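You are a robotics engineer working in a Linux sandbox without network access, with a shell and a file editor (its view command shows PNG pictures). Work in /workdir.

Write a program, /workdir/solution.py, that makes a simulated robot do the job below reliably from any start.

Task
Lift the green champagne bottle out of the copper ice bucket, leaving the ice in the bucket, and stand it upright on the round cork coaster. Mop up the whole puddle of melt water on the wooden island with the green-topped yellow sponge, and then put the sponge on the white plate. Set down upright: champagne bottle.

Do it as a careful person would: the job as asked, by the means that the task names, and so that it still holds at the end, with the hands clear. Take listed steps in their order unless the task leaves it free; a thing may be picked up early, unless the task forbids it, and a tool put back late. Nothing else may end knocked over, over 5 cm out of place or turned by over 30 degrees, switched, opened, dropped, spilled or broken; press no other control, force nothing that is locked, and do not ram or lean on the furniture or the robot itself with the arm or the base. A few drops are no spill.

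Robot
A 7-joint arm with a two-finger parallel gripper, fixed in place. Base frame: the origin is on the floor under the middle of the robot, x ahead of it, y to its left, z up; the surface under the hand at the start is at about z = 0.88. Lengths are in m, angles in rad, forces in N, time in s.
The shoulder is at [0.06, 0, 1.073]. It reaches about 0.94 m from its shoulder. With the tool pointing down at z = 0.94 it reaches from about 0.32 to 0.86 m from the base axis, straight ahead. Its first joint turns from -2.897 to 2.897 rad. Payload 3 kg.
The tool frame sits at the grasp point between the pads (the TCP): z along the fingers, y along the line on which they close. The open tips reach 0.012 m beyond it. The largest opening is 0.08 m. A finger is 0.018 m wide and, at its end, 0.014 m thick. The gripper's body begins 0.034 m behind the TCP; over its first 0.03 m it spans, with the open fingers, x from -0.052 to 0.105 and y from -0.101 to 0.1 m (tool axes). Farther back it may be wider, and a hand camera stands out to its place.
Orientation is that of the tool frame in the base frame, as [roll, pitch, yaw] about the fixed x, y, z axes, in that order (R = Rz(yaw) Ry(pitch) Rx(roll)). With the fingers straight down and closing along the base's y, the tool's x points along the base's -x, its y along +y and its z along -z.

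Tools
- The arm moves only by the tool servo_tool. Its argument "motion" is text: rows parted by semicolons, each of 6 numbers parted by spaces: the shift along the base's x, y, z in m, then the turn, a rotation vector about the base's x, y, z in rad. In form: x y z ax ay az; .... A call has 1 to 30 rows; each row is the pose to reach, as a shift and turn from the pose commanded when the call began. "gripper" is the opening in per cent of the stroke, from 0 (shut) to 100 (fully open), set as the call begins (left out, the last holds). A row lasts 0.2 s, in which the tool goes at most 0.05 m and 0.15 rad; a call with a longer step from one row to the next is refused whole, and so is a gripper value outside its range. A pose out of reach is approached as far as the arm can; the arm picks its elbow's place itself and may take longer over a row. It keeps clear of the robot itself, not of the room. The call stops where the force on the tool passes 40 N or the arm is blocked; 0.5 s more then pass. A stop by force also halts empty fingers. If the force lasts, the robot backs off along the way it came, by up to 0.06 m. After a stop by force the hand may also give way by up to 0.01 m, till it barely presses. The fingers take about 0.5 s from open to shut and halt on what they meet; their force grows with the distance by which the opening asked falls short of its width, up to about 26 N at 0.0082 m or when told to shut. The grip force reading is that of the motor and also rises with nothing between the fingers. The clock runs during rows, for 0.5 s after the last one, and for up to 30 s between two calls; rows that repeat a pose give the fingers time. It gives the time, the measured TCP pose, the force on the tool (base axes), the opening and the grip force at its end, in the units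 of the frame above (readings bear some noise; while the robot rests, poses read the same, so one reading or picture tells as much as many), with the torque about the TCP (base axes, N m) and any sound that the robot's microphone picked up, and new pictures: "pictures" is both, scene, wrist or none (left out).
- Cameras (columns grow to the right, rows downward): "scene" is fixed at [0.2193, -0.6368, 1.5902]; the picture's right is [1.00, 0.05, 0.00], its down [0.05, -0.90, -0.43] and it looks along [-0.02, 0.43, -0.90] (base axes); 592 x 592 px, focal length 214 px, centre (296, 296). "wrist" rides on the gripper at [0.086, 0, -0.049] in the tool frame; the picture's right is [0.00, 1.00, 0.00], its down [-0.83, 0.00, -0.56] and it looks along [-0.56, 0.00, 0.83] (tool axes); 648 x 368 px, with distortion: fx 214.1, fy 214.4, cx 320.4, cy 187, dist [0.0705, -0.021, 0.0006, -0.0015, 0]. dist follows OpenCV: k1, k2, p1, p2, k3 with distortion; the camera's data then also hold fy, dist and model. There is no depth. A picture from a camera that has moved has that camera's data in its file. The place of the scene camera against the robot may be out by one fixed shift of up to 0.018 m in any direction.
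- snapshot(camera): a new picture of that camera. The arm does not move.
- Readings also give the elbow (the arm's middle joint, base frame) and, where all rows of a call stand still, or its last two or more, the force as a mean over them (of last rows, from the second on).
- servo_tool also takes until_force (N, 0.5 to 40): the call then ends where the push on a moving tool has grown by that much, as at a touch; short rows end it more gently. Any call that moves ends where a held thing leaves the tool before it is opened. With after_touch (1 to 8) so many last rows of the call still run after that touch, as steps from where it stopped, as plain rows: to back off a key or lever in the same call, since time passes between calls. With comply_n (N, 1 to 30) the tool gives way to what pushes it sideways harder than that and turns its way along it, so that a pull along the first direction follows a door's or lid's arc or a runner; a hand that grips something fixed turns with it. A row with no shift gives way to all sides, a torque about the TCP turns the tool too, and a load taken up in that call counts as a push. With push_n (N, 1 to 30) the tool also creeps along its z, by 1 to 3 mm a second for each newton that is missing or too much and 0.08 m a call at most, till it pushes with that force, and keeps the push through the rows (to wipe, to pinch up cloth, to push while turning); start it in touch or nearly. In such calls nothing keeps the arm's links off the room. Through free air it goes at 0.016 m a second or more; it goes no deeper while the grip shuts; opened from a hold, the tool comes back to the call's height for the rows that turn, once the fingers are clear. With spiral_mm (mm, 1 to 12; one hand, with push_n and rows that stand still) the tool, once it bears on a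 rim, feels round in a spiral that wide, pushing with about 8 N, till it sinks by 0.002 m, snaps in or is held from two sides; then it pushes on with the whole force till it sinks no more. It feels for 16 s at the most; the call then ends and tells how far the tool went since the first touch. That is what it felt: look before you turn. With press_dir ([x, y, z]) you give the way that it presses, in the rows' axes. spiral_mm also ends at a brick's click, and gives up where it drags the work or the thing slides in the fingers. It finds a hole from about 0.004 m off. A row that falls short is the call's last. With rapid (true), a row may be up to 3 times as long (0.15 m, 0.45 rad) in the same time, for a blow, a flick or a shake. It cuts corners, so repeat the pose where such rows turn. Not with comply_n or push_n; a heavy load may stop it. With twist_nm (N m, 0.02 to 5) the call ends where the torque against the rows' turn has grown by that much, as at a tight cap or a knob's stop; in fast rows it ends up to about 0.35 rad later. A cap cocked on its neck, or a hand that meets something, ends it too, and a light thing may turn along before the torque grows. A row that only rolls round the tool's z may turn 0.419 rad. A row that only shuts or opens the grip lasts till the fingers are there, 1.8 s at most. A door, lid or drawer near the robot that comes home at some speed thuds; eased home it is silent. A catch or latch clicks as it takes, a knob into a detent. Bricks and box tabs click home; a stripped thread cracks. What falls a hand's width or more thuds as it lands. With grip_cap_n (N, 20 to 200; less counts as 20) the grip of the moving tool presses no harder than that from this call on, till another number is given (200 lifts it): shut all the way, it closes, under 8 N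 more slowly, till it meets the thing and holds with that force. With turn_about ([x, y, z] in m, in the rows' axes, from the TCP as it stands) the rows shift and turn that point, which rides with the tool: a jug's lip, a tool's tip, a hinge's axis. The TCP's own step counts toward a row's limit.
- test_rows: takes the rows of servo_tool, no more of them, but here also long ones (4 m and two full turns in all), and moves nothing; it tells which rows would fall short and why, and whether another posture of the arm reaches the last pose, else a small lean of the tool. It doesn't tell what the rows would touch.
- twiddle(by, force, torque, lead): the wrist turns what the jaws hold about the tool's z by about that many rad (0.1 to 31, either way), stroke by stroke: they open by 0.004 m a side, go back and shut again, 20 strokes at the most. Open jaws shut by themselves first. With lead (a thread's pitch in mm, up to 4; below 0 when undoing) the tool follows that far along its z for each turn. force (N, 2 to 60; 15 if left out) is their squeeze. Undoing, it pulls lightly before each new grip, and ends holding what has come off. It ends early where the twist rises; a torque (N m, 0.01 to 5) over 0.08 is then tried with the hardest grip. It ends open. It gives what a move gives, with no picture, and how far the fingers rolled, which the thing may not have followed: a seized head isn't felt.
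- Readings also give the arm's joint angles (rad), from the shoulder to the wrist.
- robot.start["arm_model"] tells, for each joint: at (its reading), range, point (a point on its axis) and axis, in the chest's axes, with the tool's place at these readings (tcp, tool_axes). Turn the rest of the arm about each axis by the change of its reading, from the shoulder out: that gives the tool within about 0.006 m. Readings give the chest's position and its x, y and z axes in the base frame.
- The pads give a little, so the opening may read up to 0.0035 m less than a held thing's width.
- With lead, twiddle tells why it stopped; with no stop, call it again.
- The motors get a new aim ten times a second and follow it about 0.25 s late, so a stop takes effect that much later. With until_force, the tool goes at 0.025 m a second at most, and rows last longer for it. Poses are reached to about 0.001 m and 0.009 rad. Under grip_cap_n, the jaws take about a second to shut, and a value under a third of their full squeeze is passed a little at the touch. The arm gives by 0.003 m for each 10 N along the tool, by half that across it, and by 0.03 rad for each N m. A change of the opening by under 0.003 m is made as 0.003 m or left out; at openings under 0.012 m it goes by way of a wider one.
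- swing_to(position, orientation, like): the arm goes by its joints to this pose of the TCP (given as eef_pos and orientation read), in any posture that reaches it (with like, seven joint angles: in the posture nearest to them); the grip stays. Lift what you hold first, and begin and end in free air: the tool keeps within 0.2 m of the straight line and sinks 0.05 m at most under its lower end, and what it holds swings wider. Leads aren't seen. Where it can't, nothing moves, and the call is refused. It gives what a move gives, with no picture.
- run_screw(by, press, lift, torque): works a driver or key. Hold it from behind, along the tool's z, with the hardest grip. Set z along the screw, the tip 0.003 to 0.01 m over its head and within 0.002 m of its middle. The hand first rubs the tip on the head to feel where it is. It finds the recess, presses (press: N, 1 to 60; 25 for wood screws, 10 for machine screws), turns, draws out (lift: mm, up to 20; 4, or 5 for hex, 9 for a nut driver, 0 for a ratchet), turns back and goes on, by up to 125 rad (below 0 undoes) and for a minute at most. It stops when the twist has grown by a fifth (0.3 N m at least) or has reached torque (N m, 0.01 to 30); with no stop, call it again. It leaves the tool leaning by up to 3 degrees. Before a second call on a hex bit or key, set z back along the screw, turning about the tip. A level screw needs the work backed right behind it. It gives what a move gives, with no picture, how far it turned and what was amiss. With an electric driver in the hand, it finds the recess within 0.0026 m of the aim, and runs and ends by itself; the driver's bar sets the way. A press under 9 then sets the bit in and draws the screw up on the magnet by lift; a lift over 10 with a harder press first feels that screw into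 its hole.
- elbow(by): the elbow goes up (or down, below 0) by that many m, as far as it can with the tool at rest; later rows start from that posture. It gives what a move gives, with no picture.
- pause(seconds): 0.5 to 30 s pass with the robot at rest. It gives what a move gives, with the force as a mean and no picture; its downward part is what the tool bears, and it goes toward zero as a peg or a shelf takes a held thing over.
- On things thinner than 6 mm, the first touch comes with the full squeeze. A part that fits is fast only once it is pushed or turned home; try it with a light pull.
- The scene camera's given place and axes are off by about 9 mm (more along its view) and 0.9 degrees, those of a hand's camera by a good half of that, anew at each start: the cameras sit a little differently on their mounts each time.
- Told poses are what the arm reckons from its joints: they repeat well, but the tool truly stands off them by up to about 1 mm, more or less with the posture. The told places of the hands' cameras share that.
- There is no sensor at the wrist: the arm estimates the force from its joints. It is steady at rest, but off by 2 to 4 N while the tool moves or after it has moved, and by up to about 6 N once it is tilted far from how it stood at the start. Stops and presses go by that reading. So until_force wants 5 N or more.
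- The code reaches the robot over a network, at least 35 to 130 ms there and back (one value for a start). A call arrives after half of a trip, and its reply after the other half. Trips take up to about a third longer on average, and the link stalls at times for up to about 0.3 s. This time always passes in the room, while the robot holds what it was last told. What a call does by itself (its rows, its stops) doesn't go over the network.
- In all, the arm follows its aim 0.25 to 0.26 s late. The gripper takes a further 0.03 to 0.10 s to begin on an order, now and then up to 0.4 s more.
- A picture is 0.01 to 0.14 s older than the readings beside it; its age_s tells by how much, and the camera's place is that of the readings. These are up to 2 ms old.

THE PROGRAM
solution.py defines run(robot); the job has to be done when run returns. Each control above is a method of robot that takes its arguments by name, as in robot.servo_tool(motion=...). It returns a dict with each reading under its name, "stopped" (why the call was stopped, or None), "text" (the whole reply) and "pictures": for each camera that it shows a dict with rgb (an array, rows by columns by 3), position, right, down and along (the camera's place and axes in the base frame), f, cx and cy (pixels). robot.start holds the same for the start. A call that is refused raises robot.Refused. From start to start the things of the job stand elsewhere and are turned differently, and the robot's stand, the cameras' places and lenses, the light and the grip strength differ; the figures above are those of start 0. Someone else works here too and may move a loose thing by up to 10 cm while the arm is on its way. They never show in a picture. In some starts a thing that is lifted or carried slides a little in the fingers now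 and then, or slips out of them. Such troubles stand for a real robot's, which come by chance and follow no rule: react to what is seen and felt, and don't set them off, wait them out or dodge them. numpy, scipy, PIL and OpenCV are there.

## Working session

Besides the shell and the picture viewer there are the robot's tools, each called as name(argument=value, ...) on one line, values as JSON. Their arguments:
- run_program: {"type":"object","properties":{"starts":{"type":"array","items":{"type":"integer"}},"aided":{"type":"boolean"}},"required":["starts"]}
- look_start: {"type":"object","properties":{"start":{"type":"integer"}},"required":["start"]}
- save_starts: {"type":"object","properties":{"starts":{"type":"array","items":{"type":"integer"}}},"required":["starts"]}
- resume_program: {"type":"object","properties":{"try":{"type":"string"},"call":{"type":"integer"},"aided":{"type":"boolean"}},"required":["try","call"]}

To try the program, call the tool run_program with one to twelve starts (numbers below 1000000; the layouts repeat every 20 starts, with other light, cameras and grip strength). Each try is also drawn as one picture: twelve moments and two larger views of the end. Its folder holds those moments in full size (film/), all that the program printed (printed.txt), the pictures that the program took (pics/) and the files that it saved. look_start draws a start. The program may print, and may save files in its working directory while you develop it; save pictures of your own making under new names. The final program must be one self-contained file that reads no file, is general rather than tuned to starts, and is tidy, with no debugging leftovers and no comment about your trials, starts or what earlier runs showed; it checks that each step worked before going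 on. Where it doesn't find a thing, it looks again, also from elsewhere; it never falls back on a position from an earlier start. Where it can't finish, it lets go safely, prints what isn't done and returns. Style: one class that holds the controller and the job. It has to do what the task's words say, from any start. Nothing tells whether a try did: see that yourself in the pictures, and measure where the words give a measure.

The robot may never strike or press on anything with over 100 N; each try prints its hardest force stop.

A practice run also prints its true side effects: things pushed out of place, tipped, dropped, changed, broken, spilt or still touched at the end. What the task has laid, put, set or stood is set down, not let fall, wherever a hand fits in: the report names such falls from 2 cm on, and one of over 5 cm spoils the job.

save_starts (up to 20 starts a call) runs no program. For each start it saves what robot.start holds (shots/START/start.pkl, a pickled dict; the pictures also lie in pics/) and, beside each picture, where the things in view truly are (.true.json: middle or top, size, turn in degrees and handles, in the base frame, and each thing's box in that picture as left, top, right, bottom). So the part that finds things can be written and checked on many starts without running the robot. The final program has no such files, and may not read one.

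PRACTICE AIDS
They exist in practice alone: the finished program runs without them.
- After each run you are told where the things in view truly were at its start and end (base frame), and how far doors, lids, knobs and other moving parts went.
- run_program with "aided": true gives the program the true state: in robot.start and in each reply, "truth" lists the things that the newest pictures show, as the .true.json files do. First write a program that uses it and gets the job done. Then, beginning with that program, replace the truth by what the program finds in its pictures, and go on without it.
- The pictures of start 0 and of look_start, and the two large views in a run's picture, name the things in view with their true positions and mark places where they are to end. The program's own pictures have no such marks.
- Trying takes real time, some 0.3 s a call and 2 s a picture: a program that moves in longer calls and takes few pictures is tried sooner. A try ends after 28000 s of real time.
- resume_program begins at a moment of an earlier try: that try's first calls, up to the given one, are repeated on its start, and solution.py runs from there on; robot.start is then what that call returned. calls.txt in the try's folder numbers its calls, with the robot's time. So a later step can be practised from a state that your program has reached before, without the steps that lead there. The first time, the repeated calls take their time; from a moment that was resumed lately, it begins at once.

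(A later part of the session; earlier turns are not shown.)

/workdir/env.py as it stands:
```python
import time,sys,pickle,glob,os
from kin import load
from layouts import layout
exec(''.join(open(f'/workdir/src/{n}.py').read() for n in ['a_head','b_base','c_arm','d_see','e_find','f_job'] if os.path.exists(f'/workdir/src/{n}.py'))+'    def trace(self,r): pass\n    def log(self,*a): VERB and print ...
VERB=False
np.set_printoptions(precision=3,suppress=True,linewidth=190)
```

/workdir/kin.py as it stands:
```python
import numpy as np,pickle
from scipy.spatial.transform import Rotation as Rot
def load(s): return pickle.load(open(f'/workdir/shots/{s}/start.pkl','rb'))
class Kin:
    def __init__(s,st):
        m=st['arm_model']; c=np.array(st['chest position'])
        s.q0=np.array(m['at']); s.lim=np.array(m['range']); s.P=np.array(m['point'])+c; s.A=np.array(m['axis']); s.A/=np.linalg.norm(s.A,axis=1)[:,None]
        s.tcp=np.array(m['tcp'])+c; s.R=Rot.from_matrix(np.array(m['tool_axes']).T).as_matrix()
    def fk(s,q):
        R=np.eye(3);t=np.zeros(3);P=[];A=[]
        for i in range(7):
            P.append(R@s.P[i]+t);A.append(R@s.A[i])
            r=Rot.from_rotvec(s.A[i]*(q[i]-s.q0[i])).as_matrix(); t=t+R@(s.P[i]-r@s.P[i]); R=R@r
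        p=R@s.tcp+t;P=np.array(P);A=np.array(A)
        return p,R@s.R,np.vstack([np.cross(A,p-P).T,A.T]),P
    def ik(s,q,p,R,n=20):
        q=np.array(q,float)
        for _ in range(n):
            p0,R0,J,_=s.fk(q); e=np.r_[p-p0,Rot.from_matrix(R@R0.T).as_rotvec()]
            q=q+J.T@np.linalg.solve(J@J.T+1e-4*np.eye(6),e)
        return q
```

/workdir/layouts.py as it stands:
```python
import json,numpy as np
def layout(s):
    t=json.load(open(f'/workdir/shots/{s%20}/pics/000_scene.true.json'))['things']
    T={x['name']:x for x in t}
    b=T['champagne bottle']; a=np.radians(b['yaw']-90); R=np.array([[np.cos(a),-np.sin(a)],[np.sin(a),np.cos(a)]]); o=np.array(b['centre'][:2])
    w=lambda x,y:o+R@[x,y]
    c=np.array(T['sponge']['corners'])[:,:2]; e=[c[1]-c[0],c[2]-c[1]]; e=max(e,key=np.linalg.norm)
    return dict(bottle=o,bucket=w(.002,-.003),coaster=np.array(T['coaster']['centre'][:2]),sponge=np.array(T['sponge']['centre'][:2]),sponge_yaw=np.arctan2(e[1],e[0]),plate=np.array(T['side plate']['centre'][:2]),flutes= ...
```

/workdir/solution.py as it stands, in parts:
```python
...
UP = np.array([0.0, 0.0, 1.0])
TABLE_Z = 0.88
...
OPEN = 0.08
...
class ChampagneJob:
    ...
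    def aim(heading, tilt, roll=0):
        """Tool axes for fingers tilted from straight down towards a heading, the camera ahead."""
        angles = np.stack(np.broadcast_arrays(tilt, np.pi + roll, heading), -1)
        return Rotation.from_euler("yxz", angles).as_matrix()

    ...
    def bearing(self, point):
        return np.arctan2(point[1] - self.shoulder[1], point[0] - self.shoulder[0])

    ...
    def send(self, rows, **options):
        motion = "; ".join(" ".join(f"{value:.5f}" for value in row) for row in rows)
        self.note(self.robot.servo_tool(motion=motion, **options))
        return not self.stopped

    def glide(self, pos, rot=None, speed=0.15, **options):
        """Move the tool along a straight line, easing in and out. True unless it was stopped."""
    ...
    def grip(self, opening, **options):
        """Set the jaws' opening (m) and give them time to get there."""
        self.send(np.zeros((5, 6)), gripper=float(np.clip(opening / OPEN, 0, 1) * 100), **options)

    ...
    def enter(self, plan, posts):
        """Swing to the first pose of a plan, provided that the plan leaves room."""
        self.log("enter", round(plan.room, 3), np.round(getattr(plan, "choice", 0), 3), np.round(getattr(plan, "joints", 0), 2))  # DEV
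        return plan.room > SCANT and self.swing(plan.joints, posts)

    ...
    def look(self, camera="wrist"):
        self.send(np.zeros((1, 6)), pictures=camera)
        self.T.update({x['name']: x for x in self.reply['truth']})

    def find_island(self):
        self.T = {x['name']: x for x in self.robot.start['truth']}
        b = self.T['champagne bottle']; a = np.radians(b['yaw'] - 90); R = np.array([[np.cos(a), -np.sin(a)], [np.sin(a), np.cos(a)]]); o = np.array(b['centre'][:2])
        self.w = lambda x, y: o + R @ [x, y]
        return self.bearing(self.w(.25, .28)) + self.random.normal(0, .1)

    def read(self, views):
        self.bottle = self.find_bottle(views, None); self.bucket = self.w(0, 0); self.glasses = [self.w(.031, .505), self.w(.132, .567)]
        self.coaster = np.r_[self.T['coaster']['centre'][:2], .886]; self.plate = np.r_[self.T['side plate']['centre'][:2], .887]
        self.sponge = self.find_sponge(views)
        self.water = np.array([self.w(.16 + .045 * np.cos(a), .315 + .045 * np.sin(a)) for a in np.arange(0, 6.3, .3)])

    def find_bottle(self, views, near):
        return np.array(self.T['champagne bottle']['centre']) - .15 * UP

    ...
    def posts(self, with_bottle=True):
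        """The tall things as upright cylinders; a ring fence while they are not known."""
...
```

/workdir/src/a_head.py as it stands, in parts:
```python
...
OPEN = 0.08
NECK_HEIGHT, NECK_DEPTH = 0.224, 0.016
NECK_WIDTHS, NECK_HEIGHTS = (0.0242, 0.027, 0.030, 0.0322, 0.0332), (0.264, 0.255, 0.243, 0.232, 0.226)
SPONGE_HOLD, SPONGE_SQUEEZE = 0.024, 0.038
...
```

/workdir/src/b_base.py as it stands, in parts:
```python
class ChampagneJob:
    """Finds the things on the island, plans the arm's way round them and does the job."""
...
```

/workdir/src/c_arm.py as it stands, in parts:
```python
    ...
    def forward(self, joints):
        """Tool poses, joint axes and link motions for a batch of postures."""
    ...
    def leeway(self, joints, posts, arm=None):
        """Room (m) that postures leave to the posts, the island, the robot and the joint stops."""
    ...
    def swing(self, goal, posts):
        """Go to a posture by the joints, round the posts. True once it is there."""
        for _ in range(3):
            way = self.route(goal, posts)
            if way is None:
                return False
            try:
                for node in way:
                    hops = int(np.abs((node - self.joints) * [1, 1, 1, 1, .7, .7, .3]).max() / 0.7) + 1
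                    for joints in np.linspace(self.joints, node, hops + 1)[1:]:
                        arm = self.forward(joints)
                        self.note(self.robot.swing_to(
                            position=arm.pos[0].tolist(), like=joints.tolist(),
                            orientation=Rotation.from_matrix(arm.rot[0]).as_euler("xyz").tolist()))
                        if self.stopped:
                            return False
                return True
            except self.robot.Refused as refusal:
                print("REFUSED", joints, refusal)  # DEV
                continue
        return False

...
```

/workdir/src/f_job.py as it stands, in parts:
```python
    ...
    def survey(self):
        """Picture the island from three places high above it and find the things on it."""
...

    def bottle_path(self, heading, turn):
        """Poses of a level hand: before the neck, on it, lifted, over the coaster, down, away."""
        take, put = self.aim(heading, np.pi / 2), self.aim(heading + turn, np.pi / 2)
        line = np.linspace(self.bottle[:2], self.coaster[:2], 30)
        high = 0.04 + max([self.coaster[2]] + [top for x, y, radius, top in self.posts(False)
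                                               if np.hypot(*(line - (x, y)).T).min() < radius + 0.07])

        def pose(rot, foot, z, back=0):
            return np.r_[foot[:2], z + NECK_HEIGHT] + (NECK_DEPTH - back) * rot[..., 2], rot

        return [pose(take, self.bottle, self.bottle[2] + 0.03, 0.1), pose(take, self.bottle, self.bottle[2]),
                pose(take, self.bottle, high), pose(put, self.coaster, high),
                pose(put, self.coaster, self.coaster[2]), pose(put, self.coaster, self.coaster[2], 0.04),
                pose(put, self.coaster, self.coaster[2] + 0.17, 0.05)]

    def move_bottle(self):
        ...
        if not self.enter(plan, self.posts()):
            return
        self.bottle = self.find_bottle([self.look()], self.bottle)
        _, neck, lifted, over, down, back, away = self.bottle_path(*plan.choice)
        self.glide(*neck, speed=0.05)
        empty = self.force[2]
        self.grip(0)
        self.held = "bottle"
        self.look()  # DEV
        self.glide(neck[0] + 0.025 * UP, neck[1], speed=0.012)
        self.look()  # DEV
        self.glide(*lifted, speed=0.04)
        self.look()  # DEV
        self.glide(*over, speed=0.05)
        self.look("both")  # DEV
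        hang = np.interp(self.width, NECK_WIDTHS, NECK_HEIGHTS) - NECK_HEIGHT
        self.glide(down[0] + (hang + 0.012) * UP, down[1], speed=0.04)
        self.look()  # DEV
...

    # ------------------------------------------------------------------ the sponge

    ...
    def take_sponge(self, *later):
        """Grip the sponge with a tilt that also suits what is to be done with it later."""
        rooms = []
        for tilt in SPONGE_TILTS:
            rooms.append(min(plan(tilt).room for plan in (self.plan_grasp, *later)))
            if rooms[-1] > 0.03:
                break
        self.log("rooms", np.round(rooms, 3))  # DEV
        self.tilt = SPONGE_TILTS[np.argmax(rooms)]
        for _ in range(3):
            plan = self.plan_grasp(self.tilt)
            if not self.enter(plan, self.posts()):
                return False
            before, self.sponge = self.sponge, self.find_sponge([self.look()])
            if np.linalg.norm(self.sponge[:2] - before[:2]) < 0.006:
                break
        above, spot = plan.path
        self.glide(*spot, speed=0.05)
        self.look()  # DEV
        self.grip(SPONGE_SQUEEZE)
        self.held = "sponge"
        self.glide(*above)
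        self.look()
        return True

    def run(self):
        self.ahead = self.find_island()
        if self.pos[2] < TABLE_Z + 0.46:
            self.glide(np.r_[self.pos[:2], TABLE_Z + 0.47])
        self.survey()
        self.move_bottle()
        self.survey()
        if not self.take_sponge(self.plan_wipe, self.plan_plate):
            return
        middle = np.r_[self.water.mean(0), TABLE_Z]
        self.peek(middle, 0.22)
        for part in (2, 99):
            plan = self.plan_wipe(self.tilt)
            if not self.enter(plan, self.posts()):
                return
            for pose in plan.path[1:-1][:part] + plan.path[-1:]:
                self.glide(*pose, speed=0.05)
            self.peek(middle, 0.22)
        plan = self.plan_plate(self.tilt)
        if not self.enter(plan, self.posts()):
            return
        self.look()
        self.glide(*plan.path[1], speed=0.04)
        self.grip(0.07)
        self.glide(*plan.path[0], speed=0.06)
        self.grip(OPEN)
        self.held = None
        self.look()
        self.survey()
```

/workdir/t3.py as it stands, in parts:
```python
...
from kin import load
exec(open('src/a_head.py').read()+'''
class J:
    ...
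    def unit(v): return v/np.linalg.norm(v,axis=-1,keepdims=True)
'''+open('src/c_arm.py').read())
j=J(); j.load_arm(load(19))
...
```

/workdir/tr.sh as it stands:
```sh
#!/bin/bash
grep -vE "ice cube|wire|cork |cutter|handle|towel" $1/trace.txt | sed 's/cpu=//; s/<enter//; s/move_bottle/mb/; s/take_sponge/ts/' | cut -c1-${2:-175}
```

```bash
cd /workdir; cat > src/x_cap.py <<'E'

    def run(self):
        self.ahead = self.find_island(); self.read([])
        if self.pos[2] < TABLE_Z + 0.46:
            self.glide(np.r_[self.pos[:2], TABLE_Z + 0.47])
        ahead = self.bearing(self.bottle)
        plan = self.plan(self.bottle_path, [(ahead - 2, ahead + 2), (-2, 2)], self.posts(False), lambda heading, turn: 0.003 * abs(turn) + 0.002 * abs(heading - ahead))
        self.enter(plan, self.posts()); head = plan.choice[0]; b = self.bottle.copy()
        def hz():
            self.look(); x = self.T['champagne bottle']; return f"h={self.pos[2] - x['centre'][2] + .15:.3f} tilt={x['tilt']}"
        for h, d, p0, p1 in TESTS:
            self.look(); b = self.find_bottle([], None)
            rot = self.aim(head, np.pi / 2 + p0); g = b + h * UP + d * rot[:, 2]
            self.glide(g, rot, .05); f0 = self.force[2]; self.grip(0, grip_cap_n=20); out = [f"h={h} d={d} p={p0},{p1} G={self.reply['grasp_force']} w={self.width}"]
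            rot = self.aim(head, np.pi / 2 + p1); g = b + (h + .015) * UP + d * rot[:, 2]
            self.glide(g, rot, .006); w = self.width; out.append(f"lift {w} F={self.force[2] - f0:.0f} {hz()} |")
            for amp in (.01, .02, .03, .04, .05, .065, .08, .1):
                self.send(np.tile([0, 0, amp, 0, 0, 0], (2, 1)), rapid=True); pop = self.reply.get('heard', '')
                out.append(f"{amp}:{(self.width - w) * 1e4:.0f}{pop}")
                if self.width < w - .001: break
                self.glide(g, rot, .04)
            f1 = self.force[2]
            self.glide(g - .02 * UP, self.aim(head, np.pi / 2 + p0), .015, until_force=12)
            self.grip(OPEN); print(*out)
            self.glide(self.pos - .02 * rot[:, 2])

TESTS = [(.224, .016, 0, 0), (.214, .016, 0, 0), (.204, .015, 0, 0), (.194, .014, 0, 0), (.224, .016, -.07, -.07), (.214, .016, -.07, -.07), (.224, .016, 0, -.15), (.224, .016, 0, .1),
         (.234, .016, -.07, -.07), (.244, .017, -.07, -.07), (.224, .009, 0, 0), (.244, .009, 0, 0), (.224, .02, 0, 0)]
E
cat src/{a_head,b_base,c_arm,x_dev,x_truth,f_job,x_cap,z_tail}.py > solution.py
```

```text
(no output)
```

run_program(starts=[13], aided=true)

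```text
start 13: the program ran to its end; ended at 380 s after 213 calls; force stops 0; side effects: harm booked: foil torn (champagne, law fizz: 0 to 1); picture: runs/017_start13/film.png
truly, at the start (base frame, m): champagne bottle middle [0.59, 0.42, 1.12], turned -180.0 degrees; coaster middle [0.313, 0.442, 0.883], turned 86.0 degrees; sponge middle [0.339, 0.771, 0.896]; side plate middle [0.145, 0.908, 0.89], turned 112.0 degrees; foil hood middle [0.589, 0.426, 1.273], turned -180.0 degrees; right bucket ring handle middle [0.472, 0.43, 1.033], turned to 0.1 degrees (shut 0.0, open 150.0); ice cube middle [0.528, 0.41, 0.948], turned -79.0 degrees; copper ice bucket middle [0.593, 0.422, 0.993], turned 176.0 degrees; ice cube middle [0.551, 0.379, 0.948], turned -79.0 degrees; ice cube middle [0.537, 0.454, 0.944], turned -115.0 degrees; ice cube middle [0.591, 0.36, 0.936], turned -171.0 degrees; ice cube middle [0.627, 0.371, 0.948], turned -80.0 degrees; champagne flute middle [0.085, 0.451, 1.023], turned -180.0 degrees; ice cube middle [0.574, 0.438, 0.905], turned -143.0 degrees; ice cube middle [0.605, 0.482, 0.937], turned 170.0 degrees
truly, at the end (base frame, m): champagne bottle middle [0.603, 0.443, 1.12], turned 179.0 degrees; coaster middle [0.313, 0.442, 0.883], turned 86.0 degrees; sponge middle [0.339, 0.771, 0.896]; side plate middle [0.145, 0.908, 0.89], turned 112.0 degrees; foil hood middle [0.602, 0.449, 1.274], turned 177.0 degrees; right bucket ring handle middle [0.472, 0.431, 1.033], turned to 0.1 degrees (shut 0.0, open 150.0); copper ice bucket middle [0.594, 0.422, 0.993], turned 176.0 degrees; ice cube middle [0.578, 0.404, 0.948], turned -78.0 degrees; ice cube middle [0.53, 0.416, 0.948], turned -73.0 degrees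; ice cube middle [0.546, 0.382, 0.948], turned -68.0 degrees; ice cube middle [0.541, 0.458, 0.944], turned -113.0 degrees; ice cube middle [0.591, 0.487, 0.937], turned -175.0 degrees; ice cube middle [0.574, 0.438, 0.905], turned -143.0 degrees; fringed hand towel middle [0.543, 0.662, 0.893], its own corners [[0.706, 0.763, 0.882], [0.706, 0.758, 0.886], [0.698, 0.749, 0.894], [0.698, 0.75, 0.898]], 15% lying open
truly, parts that move: right bucket ring handle turns from 0 (shut) to 150 (open) degrees: 0.1 at the start, 0.1 to 0.1 on the way, 0.1 at the end; wire cage loop turns from 0 (shut) to 1080 (open) degrees: 0 at the start, 0 to 0 on the way, 0 at the end
solution.py:560: UserWarning: Gimbal lock detected. Setting third angle to zero since it is not possible to uniquely determine all angles.
  self.enter(plan, self.posts()); head = plan.choice[0]; b = self.bottle.copy()
h=0.224 d=0.016 p=0,0 G=19.9 w=0.0346 lift 0.0333 F=-18 h=0.225 tilt=3 | 0.01:-7 0.02:-7 0.03:-7 0.04:-7 0.05:-3 0.065:-7 0.08:-7 0.1:-13
h=0.214 d=0.016 p=0,0 G=20.0 w=0.0429 lift 0.0314 F=3 h=0.233 tilt=0 | 0.01:0 0.02:0 0.03:-16
h=0.204 d=0.015 p=0,0 G=20.1 w=0.0483 lift 0.0419 F=-10 h=0.216 tilt=0 | 0.01:-38
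h=0.194 d=0.014 p=0,0 G=20.0 w=0.0547 lift 0.0474 F=-8 h=0.207 tilt=1 | 0.01:-68
h=0.224 d=0.016 p=-0.07,-0.07 G=19.6 w=0.0333 lift 0.033 F=-17 h=0.224 tilt=0 | 0.01:0 0.02:0 0.03:-42
h=0.214 d=0.016 p=-0.07,-0.07 G=20.1 w=0.0435 lift 0.0336 F=-1 h=0.223 tilt=0 | 0.01:-6 0.02:-6 0.03:-26
h=0.224 d=0.016 p=0,-0.15 G=19.7 w=0.0349 lift 0.033 F=-17 h=0.222 tilt=4 | 0.01:0 0.02:-4 0.03:-4 0.04:0 0.05:-39
h=0.224 d=0.016 p=0,0.1 G=19.7 w=0.0365 lift 0.0333 F=-16 h=0.228 tilt=7 | 0.01:0 0.02:0 0.03:0 0.04:0 0.05:0 0.065:0 0.08:0 0.1:-13
h=0.234 d=0.016 p=-0.07,-0.07 G=19.9 w=0.031 lift 0.031 F=-17 h=0.233 tilt=0 | 0.01:0 0.02:0 0.03:0 0.04:-3 0.05:-3 0.065:-3 0.08:-12
h=0.244 d=0.017 p=-0.07,-0.07 G=20.4 w=0.0282 lift 0.0285 F=-16 h=0.243 tilt=1 | 0.01:0 0.02:0 0.03:0 0.04:0 0.05:0 0.065:-10 0.08:-10 0.1:-13
h=0.224 d=0.009 p=0,0 G=20.0 w=0.0381 lift 0.0368 F=-15 h=0.235 tilt=1 | 0.01:-13
h=0.244 d=0.009 p=0,0 G=19.5 w=0.0355 lift 0.0339 F=-17 h=0.257 tilt=1 | 0.01:-16
h=0.224 d=0.02 p=0,0 G=20.0 w=0.0355 lift 0.0326 F=-16 h=0.227 tilt=3 | 0.01:0 0.02:0 0.03:0 0.04:0 0.05:0 0.065:0 0.08:0 0.1:0
```

```bash
cd /workdir; ./tr.sh runs/017_start13 300 | sed 's/q=\[[^]]*\]//' | grep -B7 -A3 pop | cut -c1-220; grep -c 'grip<run' runs/017_start13/trace.txt; grep -n -E 'grip<run|pop' runs/017_start13/trace.txt | cut -c1-30 | tr '\n' ' '
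```

```text
  [92] t=161.9 5 run<run p=[0.6011 0.4509 1.2277] F=[-0.4 -1.1 -13.5] w=0.0326 g=20.3  room=-0.032  
  [93] t=163.4 5 glide<run p=[0.6015 0.4514 1.206] F=[-0.1 -0.4 -13.4] w=0.0326 g=19.6  room=-0.032  
  [94] t=164.4 5 run<run p=[0.6013 0.452 1.2356] F=[-0.6 -1.5 -13.1] w=0.0326 g=20.3  room=-0.032  
  [95] t=166.1 5 glide<run p=[0.6017 0.4507 1.2071] F=[-0.4 -1.1 -13.3] w=0.0326 g=20.2  room=-0.031  
  [96] t=167.1 5 run<run p=[0.6014 0.4508 1.2467] F=[-0.8 0.7 -13.5] w=0.033 g=19.6  room=-0.032  
  [97] t=169.4 5 glide<run p=[0.6013 0.4515 1.2068] F=[-0.3 0.1 -10.4] w=0.0304 g=19.2  room=-0.032  
  [98] t=170.4 5 run<run p=[0.6013 0.4513 1.2574] F=[-0.2 0.4 -13.1] w=0.0291 g=19.6  room=-0.033  
  [99] t=173.1 5 glide<run p=[0.6015 0.4511 1.2368] F=[0.9 -0.5 -13.5] w=0.024 g=19.6  room=-0.032 stopped in row 11: the force on the tool changed by as much as was asked; the commanded pose now lies on the row's line, 
  [100] t=175.0 5 grip<run p=[0.6006 0.4507 1.2369] F=[-0.1 -1.4 2.5] w=0.0797 g=0.0  room=-0.032  
  [101] t=176.2 5 glide<run p=[0.5958 0.4316 1.2405] F=[-0.9 -0.2 1.5] w=0.0797 g=0.1  room=-0.012  
  [102] t=176.9 5 look<run p=[0.5958 0.4318 1.2404] F=[-0.9 -0.1 1.6] w=0.0797 g=0.2  room=-0.011  
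26
27:  [7] t=15.5 cpu=4 grip<run 52:  [26] t=53.3 cpu=4 grip<ru 59:  [30] t=59.4 cpu=4 grip<ru 75:  [39] t=75.3 cpu=4 grip<ru 83:  [43] t=81.0 cpu=4 grip<ru 91:  [48] t=90.2 cpu=4 grip<ru 98:  [52] t=96.0 cpu=4 grip<ru 107:  [57] t=105.3 cpu=4 grip< 113:  [61] t=110.8 cpu=4 grip< 126:  [70] t=127.2 cpu=5 grip< 132:  [74] t=132.8 cpu=5 grip< 145:  [83] t=149.2 cpu=5 grip< 151:  [87] t=154.7 cpu=5 grip< 170:  [99] t=173.1 cpu=5 glide 171:  [100] t=175.0 cpu=5 grip 177:  [104] t=180.9 cpu=5 grip 200:  [124] t=222.1 cpu=5 grip 204:  [128] t=227.5 cpu=5 grip 226:  [146] t=261.2 cpu=5 grip 233:  [150] t=266.6 cpu=5 grip 256:  [170] t=305.8 cpu=5 grip 261:  [174] t=311.2 cpu=5 grip 267:  [179] t=320.3 cpu=5 grip 272:  [183] t=325.6 cpu=5 grip 278:  [188] t=335.6 cpu=5 grip 286:  [192] t=341.9 cpu=5 grip 309:  [212] t=378.9 cpu=6 grip 
```

```bash
cd /workdir; python - <<'E'
s=open('src/x_cap.py').read()
a=s.index("            rot = self.aim(head, np.pi / 2 + p1); g"); 
s=s[:a]+'''            rot = self.aim(head, np.pi / 2 + p1); up = self.aim(head, np.pi / 2 + p1 + .05)[:, 0]; g = home + (.01 + .044 * abs(p1 + .05)) * UP + h * up + .016 * rot[:, 2]
            self.glide(self.pos + .008 * UP, None, .005); self.glide(g, rot, .015); w = self.width; out.append(f"lift {w} F={self.force[2] - f0:.0f} {hz()} |")
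            for amp in (.02, .035, .05, .065, .08, .1, .125, .15):
                self.glide(g + amp * UP, rot, .04); w1 = self.width
                self.send(np.tile([0, 0, -amp + .0005, 0, 0, 0], (2, 1)), rapid=True); pop = self.reply.get('heard', '')
                out.append(f"{amp}:{(w1 - w) * 1e4:.0f}/{(self.width - w) * 1e4:.0f}{pop}")
                if self.width < w - .0012 or self.force[2] - f0 > -10: break
            out.append(hz())
            rot = self.aim(head, np.pi / 2 - .04)
            self.glide(np.r_[home[:2], self.pos[2]] + .016 * rot[:, 2], rot, .015)
            self.glide(self.pos - .025 * UP, rot, .015, until_force=10)
            self.grip(OPEN); print(*out)
            self.glide(self.pos - .02 * rot[:, 2])

TESTS = [(h, .02, p0, p1) for h in (.224, .235, .245) for p0, p1 in ((0, 0), (0, .1), (0, .2), (-.04, -.04))]
'''
s=s.replace("b = self.bottle.copy()","home = self.bottle.copy()")
open('src/x_cap.py','w').write(s)
E
cat src/{a_head,b_base,c_arm,x_dev,x_truth,f_job,x_cap,z_tail}.py > solution.py
```

```text
(no output)
```

run_program(starts=[14], aided=true)

```text
start 14: the program ran to its end; ended at 533 s after 277 calls; force stops 1, the hardest at 58 N; side effects: none; picture: runs/018_start14/film.png
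truly, at the start (base frame, m): champagne bottle middle [0.715, -0.12, 1.12], turned 135.0 degrees; coaster middle [0.436, 0.085, 0.883], turned 43.0 degrees; sponge middle [0.561, 0.487, 0.896]; side plate middle [0.73, 0.606, 0.89], turned 117.0 degrees; champagne flute middle [0.379, 0.258, 1.023], turned 135.0 degrees; champagne flute middle [0.407, 0.374, 1.023], turned 135.0 degrees
truly, at the end (base frame, m): champagne bottle middle [0.714, -0.122, 1.12], turned 131.0 degrees; coaster middle [0.436, 0.085, 0.883], turned 43.0 degrees; sponge middle [0.561, 0.487, 0.896]; side plate middle [0.73, 0.606, 0.89], turned 117.0 degrees; foil hood middle [0.717, -0.118, 1.273], turned 131.0 degrees; right bucket ring handle middle [0.639, -0.029, 1.033], turned to 0.1 degrees (shut 0.0, open 150.0); copper ice bucket middle [0.718, -0.121, 0.993], turned 131.0 degrees; fringed hand towel middle [0.852, 0.084, 0.893], its own corners [[1.038, 0.04, 0.882], [1.035, 0.037, 0.886], [1.023, 0.036, 0.894], [1.024, 0.037, 0.898]], 15% lying open
truly, parts that move: right bucket ring handle turns from 0 (shut) to 150 (open) degrees: 0.1 at the start, 0.1 to 0.1 on the way, 0.1 at the end; left bucket ring handle turns from 0 (shut) to 150 (open) degrees: -0.1 at the start, -0.1 to -0.1 on the way, -0.1 at the end; wire cage loop turns from 0 (shut) to 1080 (open) degrees: 0 at the start, 0 to 0 on the way, 0 at the end; wire cage stem turns from 0 (shut) to 90 (open) degrees: -0 at the start, -0 to -0 on the way, 0 at the end
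solution.py:560: UserWarning: Gimbal lock detected. Setting third angle to zero since it is not possible to uniquely determine all angles.
  self.enter(plan, self.posts()); head = plan.choice[0]; home = self.bottle.copy()
h=0.224 d=0.02 p=0,0 G=21.0 w=0.0344 lift 0.0329 F=-17 h=0.226 tilt=2 | 0.02:0/0 0.035:0/0 0.05:0/-7 0.065:-38/-47 h=0.246 tilt=0
h=0.224 d=0.02 p=0,0.1 G=22.0 w=0.0341 lift 0.0329 F=-18 h=0.226 tilt=7 | 0.02:0/0 0.035:0/0 0.05:0/0 0.065:-10/-7 0.08:-10/-13 h=0.233 tilt=5
h=0.224 d=0.02 p=0,0.2 G=22.4 w=0.0341 lift 0.0325 F=-17 h=0.227 tilt=12 | 0.02:0/0 0.035:0/0 0.05:0/0 0.065:0/0 0.08:0/0 0.1:0/0 0.125:0/-3 0.15:-6/-18 h=0.238 tilt=10
h=0.224 d=0.02 p=-0.04,-0.04 G=22.0 w=0.0341 lift 0.0332 F=-19 h=0.224 tilt=2 | 0.02:-3/-3 0.035:-3/-3 0.05:-3/-3 0.065:-3/-3 0.08:-7/-7 0.1:-10/-13 h=0.233 tilt=0
h=0.235 d=0.02 p=0,0 G=22.0 w=0.031 lift 0.031 F=-18 h=0.234 tilt=1 | 0.02:0/0 0.035:0/0 0.05:0/0 0.065:-37/-46 h=0.255 tilt=0
h=0.235 d=0.02 p=0,0.1 G=21.3 w=0.031 lift 0.031 F=-18 h=0.236 tilt=5 | 0.02:0/0 0.035:0/0 0.05:0/0 0.065:0/0 0.08:0/0 0.1:0/0 0.125:0/-6 0.15:-9/-25 h=0.248 tilt=4
h=0.235 d=0.02 p=0,0.2 G=22.2 w=0.031 lift 0.031 F=-18 h=0.236 tilt=11 | 0.02:0/0 0.035:0/0 0.05:0/0 0.065:0/0 0.08:0/0 0.1:0/-6 0.125:-6/-9 0.15:-9/-15 h=0.246 tilt=8
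h=0.235 d=0.02 p=-0.04,-0.04 G=22.3 w=0.0304 lift 0.0304 F=-18 h=0.234 tilt=0 | 0.02:0/3 0.035:3/3 0.05:3/3 0.065:-31/-40 h=0.254 tilt=0
h=0.245 d=0.02 p=0,0 G=21.9 w=0.0285 lift 0.0285 F=-17 h=0.245 tilt=1 | 0.02:0/0 0.035:0/0 0.05:-37/-43 h=0.264 tilt=1
h=0.245 d=0.02 p=0,0.1 G=22.7 w=0.0285 lift 0.0285 F=-17 h=0.247 tilt=5 | 0.02:0/0 0.035:0/0 0.05:0/0 0.065:0/0 0.08:0/0 0.1:0/-9 0.125:-9/-18 h=0.258 tilt=3
h=0.245 d=0.02 p=0,0.2 G=22.2 w=0.0285 lift 0.0285 F=-18 h=0.247 tilt=10 | 0.02:0/0 0.035:0/3 0.05:0/0 0.065:0/3 0.08:3/3 0.1:3/3 0.125:3/-6 0.15:-6/-15 h=0.258 tilt=5
h=0.245 d=0.02 p=-0.04,-0.04 G=22.0 w=0.0279 lift 0.0279 F=-17 h=0.246 tilt=0 | 0.02:0/0 0.035:0/0 0.05:0/3 0.065:3/0 0.08:-37/-31 h=0.261 tilt=0
```

```bash
cd /workdir; ./tr.sh runs/018_start14 400 | sed 's/q=\[[^]]*\]//' | grep -v "changed by as much" | grep -B5 -A2 "stopped" | cut -c1-300;  ./tr.sh runs/018_start14 400 | grep "changed by as much" | sed 's/q=.*//' | cut -c1-120
```

```text
  [177] t=345.8 4 glide<run p=[0.7224 -0.109 1.2496] F=[0.9 -1.9 -17.3] w=0.0307 g=22.1  room=-0.013  
  [178] t=346.8 4 run<run p=[0.7227 -0.1087 1.2161] F=[0.3 -2.2 -18.3] w=0.0307 g=22.0  room=-0.013  
  [179] t=349.2 4 glide<run p=[0.7221 -0.1086 1.2641] F=[-0.3 -1.7 -17.0] w=0.0307 g=22.2  room=-0.013  
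  [180] t=350.2 4 run<run p=[0.7223 -0.1091 1.2144] F=[0.3 -2.6 -18.8] w=0.0307 g=22.1  room=-0.012  
  [181] t=353.0 4 glide<run p=[0.7228 -0.1083 1.2801] F=[1.4 -1.8 -16.6] w=0.0273 g=22.7  room=-0.014  
  [182] t=354.0 4 run<run p=[0.7227 -0.108 1.2242] F=[0.5 -3.4 -4.3] w=0.0264 g=21.9  room=-0.014 stopped in row 2: the force on the tool passed its limit at 58 N (the readings are from after the stop); the commanded pose is now the measured one {'stops so far': '1, the hardest at 58 N', 'stopped in
  [183] t=354.8 4 look<hz p=[0.7229 -0.1082 1.2241] F=[0.4 -3.3 -5.9] w=0.0264 g=22.4  room=-0.014  {'stops so far': '1, the hardest at 58 N'}
      truth champagne bottle [0.713, -0.122, 1.12] 0
  [22] t=42.1 3 glide<run p=[0.7233 -0.1087 1.2162] F=[0.3 -3.7 -8.7] w=0.0282 g=22.7 
  [43] t=82.1 3 glide<run p=[0.7238 -0.1069 1.2129] F=[0.3 -1.8 -8.5] w=0.0288 g=19.8 
  [70] t=140.5 3 glide<run p=[0.7233 -0.107 1.2138] F=[0.3 -2.2 -9.1] w=0.0285 g=21.8 
  [93] t=181.1 3 glide<run p=[0.7237 -0.1073 1.2066] F=[0.3 -2.4 -8.2] w=0.0301 g=21.6 
  [112] t=212.9 4 glide<run p=[0.7226 -0.109 1.225] F=[-0.5 -2.6 -7.9] w=0.0264 g=22.0 
  [139] t=266.5 4 glide<run p=[0.723 -0.1073 1.223] F=[-0.8 -4.8 -7.5] w=0.0264 g=22.2 
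  [166] t=326.7 4 glide<run p=[0.7238 -0.1071 1.2244] F=[-1.8 -3.8 -6.1] w=0.0264 g=21.7 
  [185] t=357.5 4 glide<run p=[0.724 -0.107 1.2244] F=[-0.6 -3.7 -8.1] w=0.026 g=21.4 
  [202] t=386.0 4 glide<run p=[0.7239 -0.1088 1.2334] F=[-0.2 -3.4 -7.7] w=0.0242 g=21.8 
  [227] t=435.1 4 glide<run p=[0.7229 -0.108 1.2342] F=[-0.6 -3.4 -6.9] w=0.0242 g=21.9 
  [254] t=493.3 5 glide<run p=[0.7227 -0.1076 1.2343] F=[-0.4 -3.8 -4.0] w=0.0248 g=22.1 
  [275] t=528.7 5 glide<run p=[0.7233 -0.1082 1.2313] F=[-0.1 -2.0 -7.0] w=0.0245 g=21.8 
```

```bash
cd /workdir; python - <<'E'
from env import *
j=ChampagneJob(SimpleNamespace(start=load(6)))
a=np.array([0.42,0.76,1.21,1.79,2.46,-0.55,-0.35])
for b in ([.563,.674,.976,1.693,1.54,.106,-.293],[.788,.5,.644,1.769,1.47,.424,.395],[0.55,0.61,0.97,1.83,1.85,-0.07,-0.02]):
    q=np.linspace(a,b,6); f=j.forward(q); print(f.pos.T, j.leeway(q,[]), Rotation.from_matrix(f.rot[-1]).as_euler('xyz'))
    jac=np.dstack([np.cross(f.axes, f.pos[:, None] - f.pivots), 0.3 * f.axes]); print(np.linalg.svd(jac)[1][:,-1])
E
grep -n -i "refus" runs/016_start6/calls.txt | head
```

```text
[[0.155 0.189 0.216 0.234 0.241 0.239]
 [0.584 0.623 0.66  0.693 0.721 0.743]
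 [0.965 0.97  0.984 1.006 1.03  1.054]] [0.014 0.034 0.053 0.073 0.093 0.112] [ 1.989 -0.304 -3.026]
[0.099 0.073 0.046 0.024 0.025 0.043]
[[0.155 0.19  0.214 0.222 0.215 0.197]
 [0.584 0.629 0.67  0.703 0.726 0.735]
 [0.965 0.961 0.975 0.999 1.026 1.05 ]] [0.014 0.043 0.072 0.102 0.123 0.122] [ 2.185 -0.768  3.138]
[0.099 0.065 0.035 0.034 0.056 0.079]
[[0.155 0.178 0.197 0.212 0.223 0.229]
 [0.584 0.605 0.625 0.645 0.662 0.678]
 [0.965 0.961 0.964 0.97  0.98  0.991]] [0.014 0.028 0.043 0.057 0.071 0.086] [ 2.359 -0.644  2.732]
[0.099 0.082 0.062 0.044 0.029 0.024]
```

```bash
cd /workdir; python - <<'E'
s=open('src/a_head.py').read()
s=s.replace("NECK_WIDTHS, NECK_HEIGHTS = (0.0242, 0.027, 0.030, 0.0322, 0.0332), (0.264, 0.255, 0.243, 0.232, 0.226)",
"NECK_WIDTHS, NECK_HEIGHTS = (0.0242, 0.0268, 0.0285, 0.031, 0.033, 0.035), (0.264, 0.256, 0.246, 0.235, 0.226, 0.224)\nLEVEL, LEAN = 1.575, 0.16")
s=s.replace("NECK_HEIGHT, NECK_DEPTH = 0.224, 0.016","NECK_DEPTH = 0.016")
open('src/a_head.py','w').write(s)
s=open('src/f_job.py').read()
a=s.index('    def bottle_path'); b=s.index('    # ------------------------------------------------------------------ the sponge')
s=s[:a]+'''    def at_neck(self, foot, heading, rise=0.0, lean=0.0, back=0.0):
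        """Pose of a level hand with the neck against its palm; the opening tells how high it holds."""
        rot = self.aim(heading, LEVEL + lean)
        height = np.interp(self.width, NECK_WIDTHS, NECK_HEIGHTS)
        return foot + rise * UP + rot @ [height, 0, NECK_DEPTH - back], rot

    def move_bottle(self):
        """Carry the bottle to the coaster; it is put back if the grip does not hold."""
        posts, goal = self.posts(with_bottle=False), self.coaster
        line = np.linspace(self.bottle[:2], goal[:2], 30)
        high = 0.05 + max([goal[2]] + [top for x, y, radius, top in posts
                                       if np.hypot(*(line - (x, y)).T).min() < radius + 0.07])

        def path_of(heading, turn):
            take, put = (self.bottle, heading), (goal, heading + turn)
            return [self.at_neck(*take, 0.03, 0, 0.1), self.at_neck(*take), self.at_neck(*take, 0.028, LEAN),
                    self.at_neck(*take, high - self.bottle[2], LEAN), self.at_neck(*put, high - goal[2], LEAN),
                    self.at_neck(*put, 0.012, LEAN), self.at_neck(*put), self.at_neck(*put, 0.01, 0, 0.035),
                    self.at_neck(*put, 0.17, 0, 0.05)]

        ahead = self.bearing(self.bottle)
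        plan = self.plan(path_of, [(ahead - 2, ahead + 2), (-2, 2)], posts,
                         lambda heading, turn: 0.003 * abs(turn) + 0.002 * abs(heading - ahead))
        if not self.enter(plan, self.posts()):
            return
        seen = self.find_bottle([self.look()], self.bottle)
        if seen is None or np.linalg.norm(seen - self.bottle) > 0.015:
            return
        self.bottle = seen
        take, put = (seen, plan.choice[0]), (goal, plan.choice.sum())
        self.glide(*self.at_neck(*take, back=-0.004), speed=0.04)
        unladen = self.force[2]
        self.grip(0)
        self.held = "bottle"
        if not (self.glide(*self.at_neck(*take, 0.028, LEAN), speed=0.015)
                and self.force[2] < unladen - 9 and self.width > 0.0305):
            return self.set_down(*take, unladen)
        self.look()  # DEV
        self.glide(*self.at_neck(*take, high - seen[2], LEAN), speed=0.05)
        if self.width < 0.0305:
            self.glide(*self.at_neck(*take, high - seen[2], LEAN), speed=0.03)
        self.glide(*self.at_neck(*put, high - goal[2], LEAN), speed=0.06)
        self.look("both")  # DEV
        self.glide(*self.at_neck(*put, 0.05, LEAN), speed=0.05)
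        self.look("both")  # DEV
        self.set_down(*put, unladen)

    def set_down(self, foot, heading, unladen):
        """Right the bottle just over its place, lower it till its weight is borne, and let go."""
        self.glide(*self.at_neck(foot, heading, 0.012, LEAN), speed=0.025, until_force=12)
        self.glide(*self.at_neck(foot, heading, 0.003), speed=0.02)
        for _ in range(15):
            if self.force[2] > unladen - 4:
                break
            self.send([[0, 0, -0.0015, 0, 0, 0]])
        self.grip(OPEN)
        self.held, self.bottle = None, foot
        self.glide(self.pos + self.rot @ [0.005, 0, -0.035], speed=0.05)
        self.glide(*self.at_neck(foot, heading, 0.17, 0, 0.05))

'''+s[b:]
s=s.replace("""        self.move_bottle()
        self.survey()
""","""        for _ in range(3):
            self.move_bottle()
            self.survey()
            if np.linalg.norm(self.bottle - self.coaster) < .02: break
""").replace("""        self.look()
        self.survey()
""","""        self.look()
""").replace("""        self.look()  # DEV
        self.grip(SPONGE""","""        self.grip(SPONGE""")
open('src/f_job.py','w').write(s)
s=open('src/c_arm.py').read()
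s=s.replace("""        for _ in range(3):
            way = self.route""","""        for stride in (0.7, 0.45, 1.0, 0.3):
            way = self.route""").replace(".max() / 0.7) + 1",".max() / stride) + 1")
s=s.replace('print("REFUSED", joints, refusal)','print("REFUSED", self.calls, np.round(joints, 2), refusal)')
open('src/c_arm.py','w').write(s)
E
cat src/{a_head,b_base,c_arm,x_dev,x_truth,f_job,z_tail}.py > solution.py; python -c "import solution"
```

```text
(no output)
```

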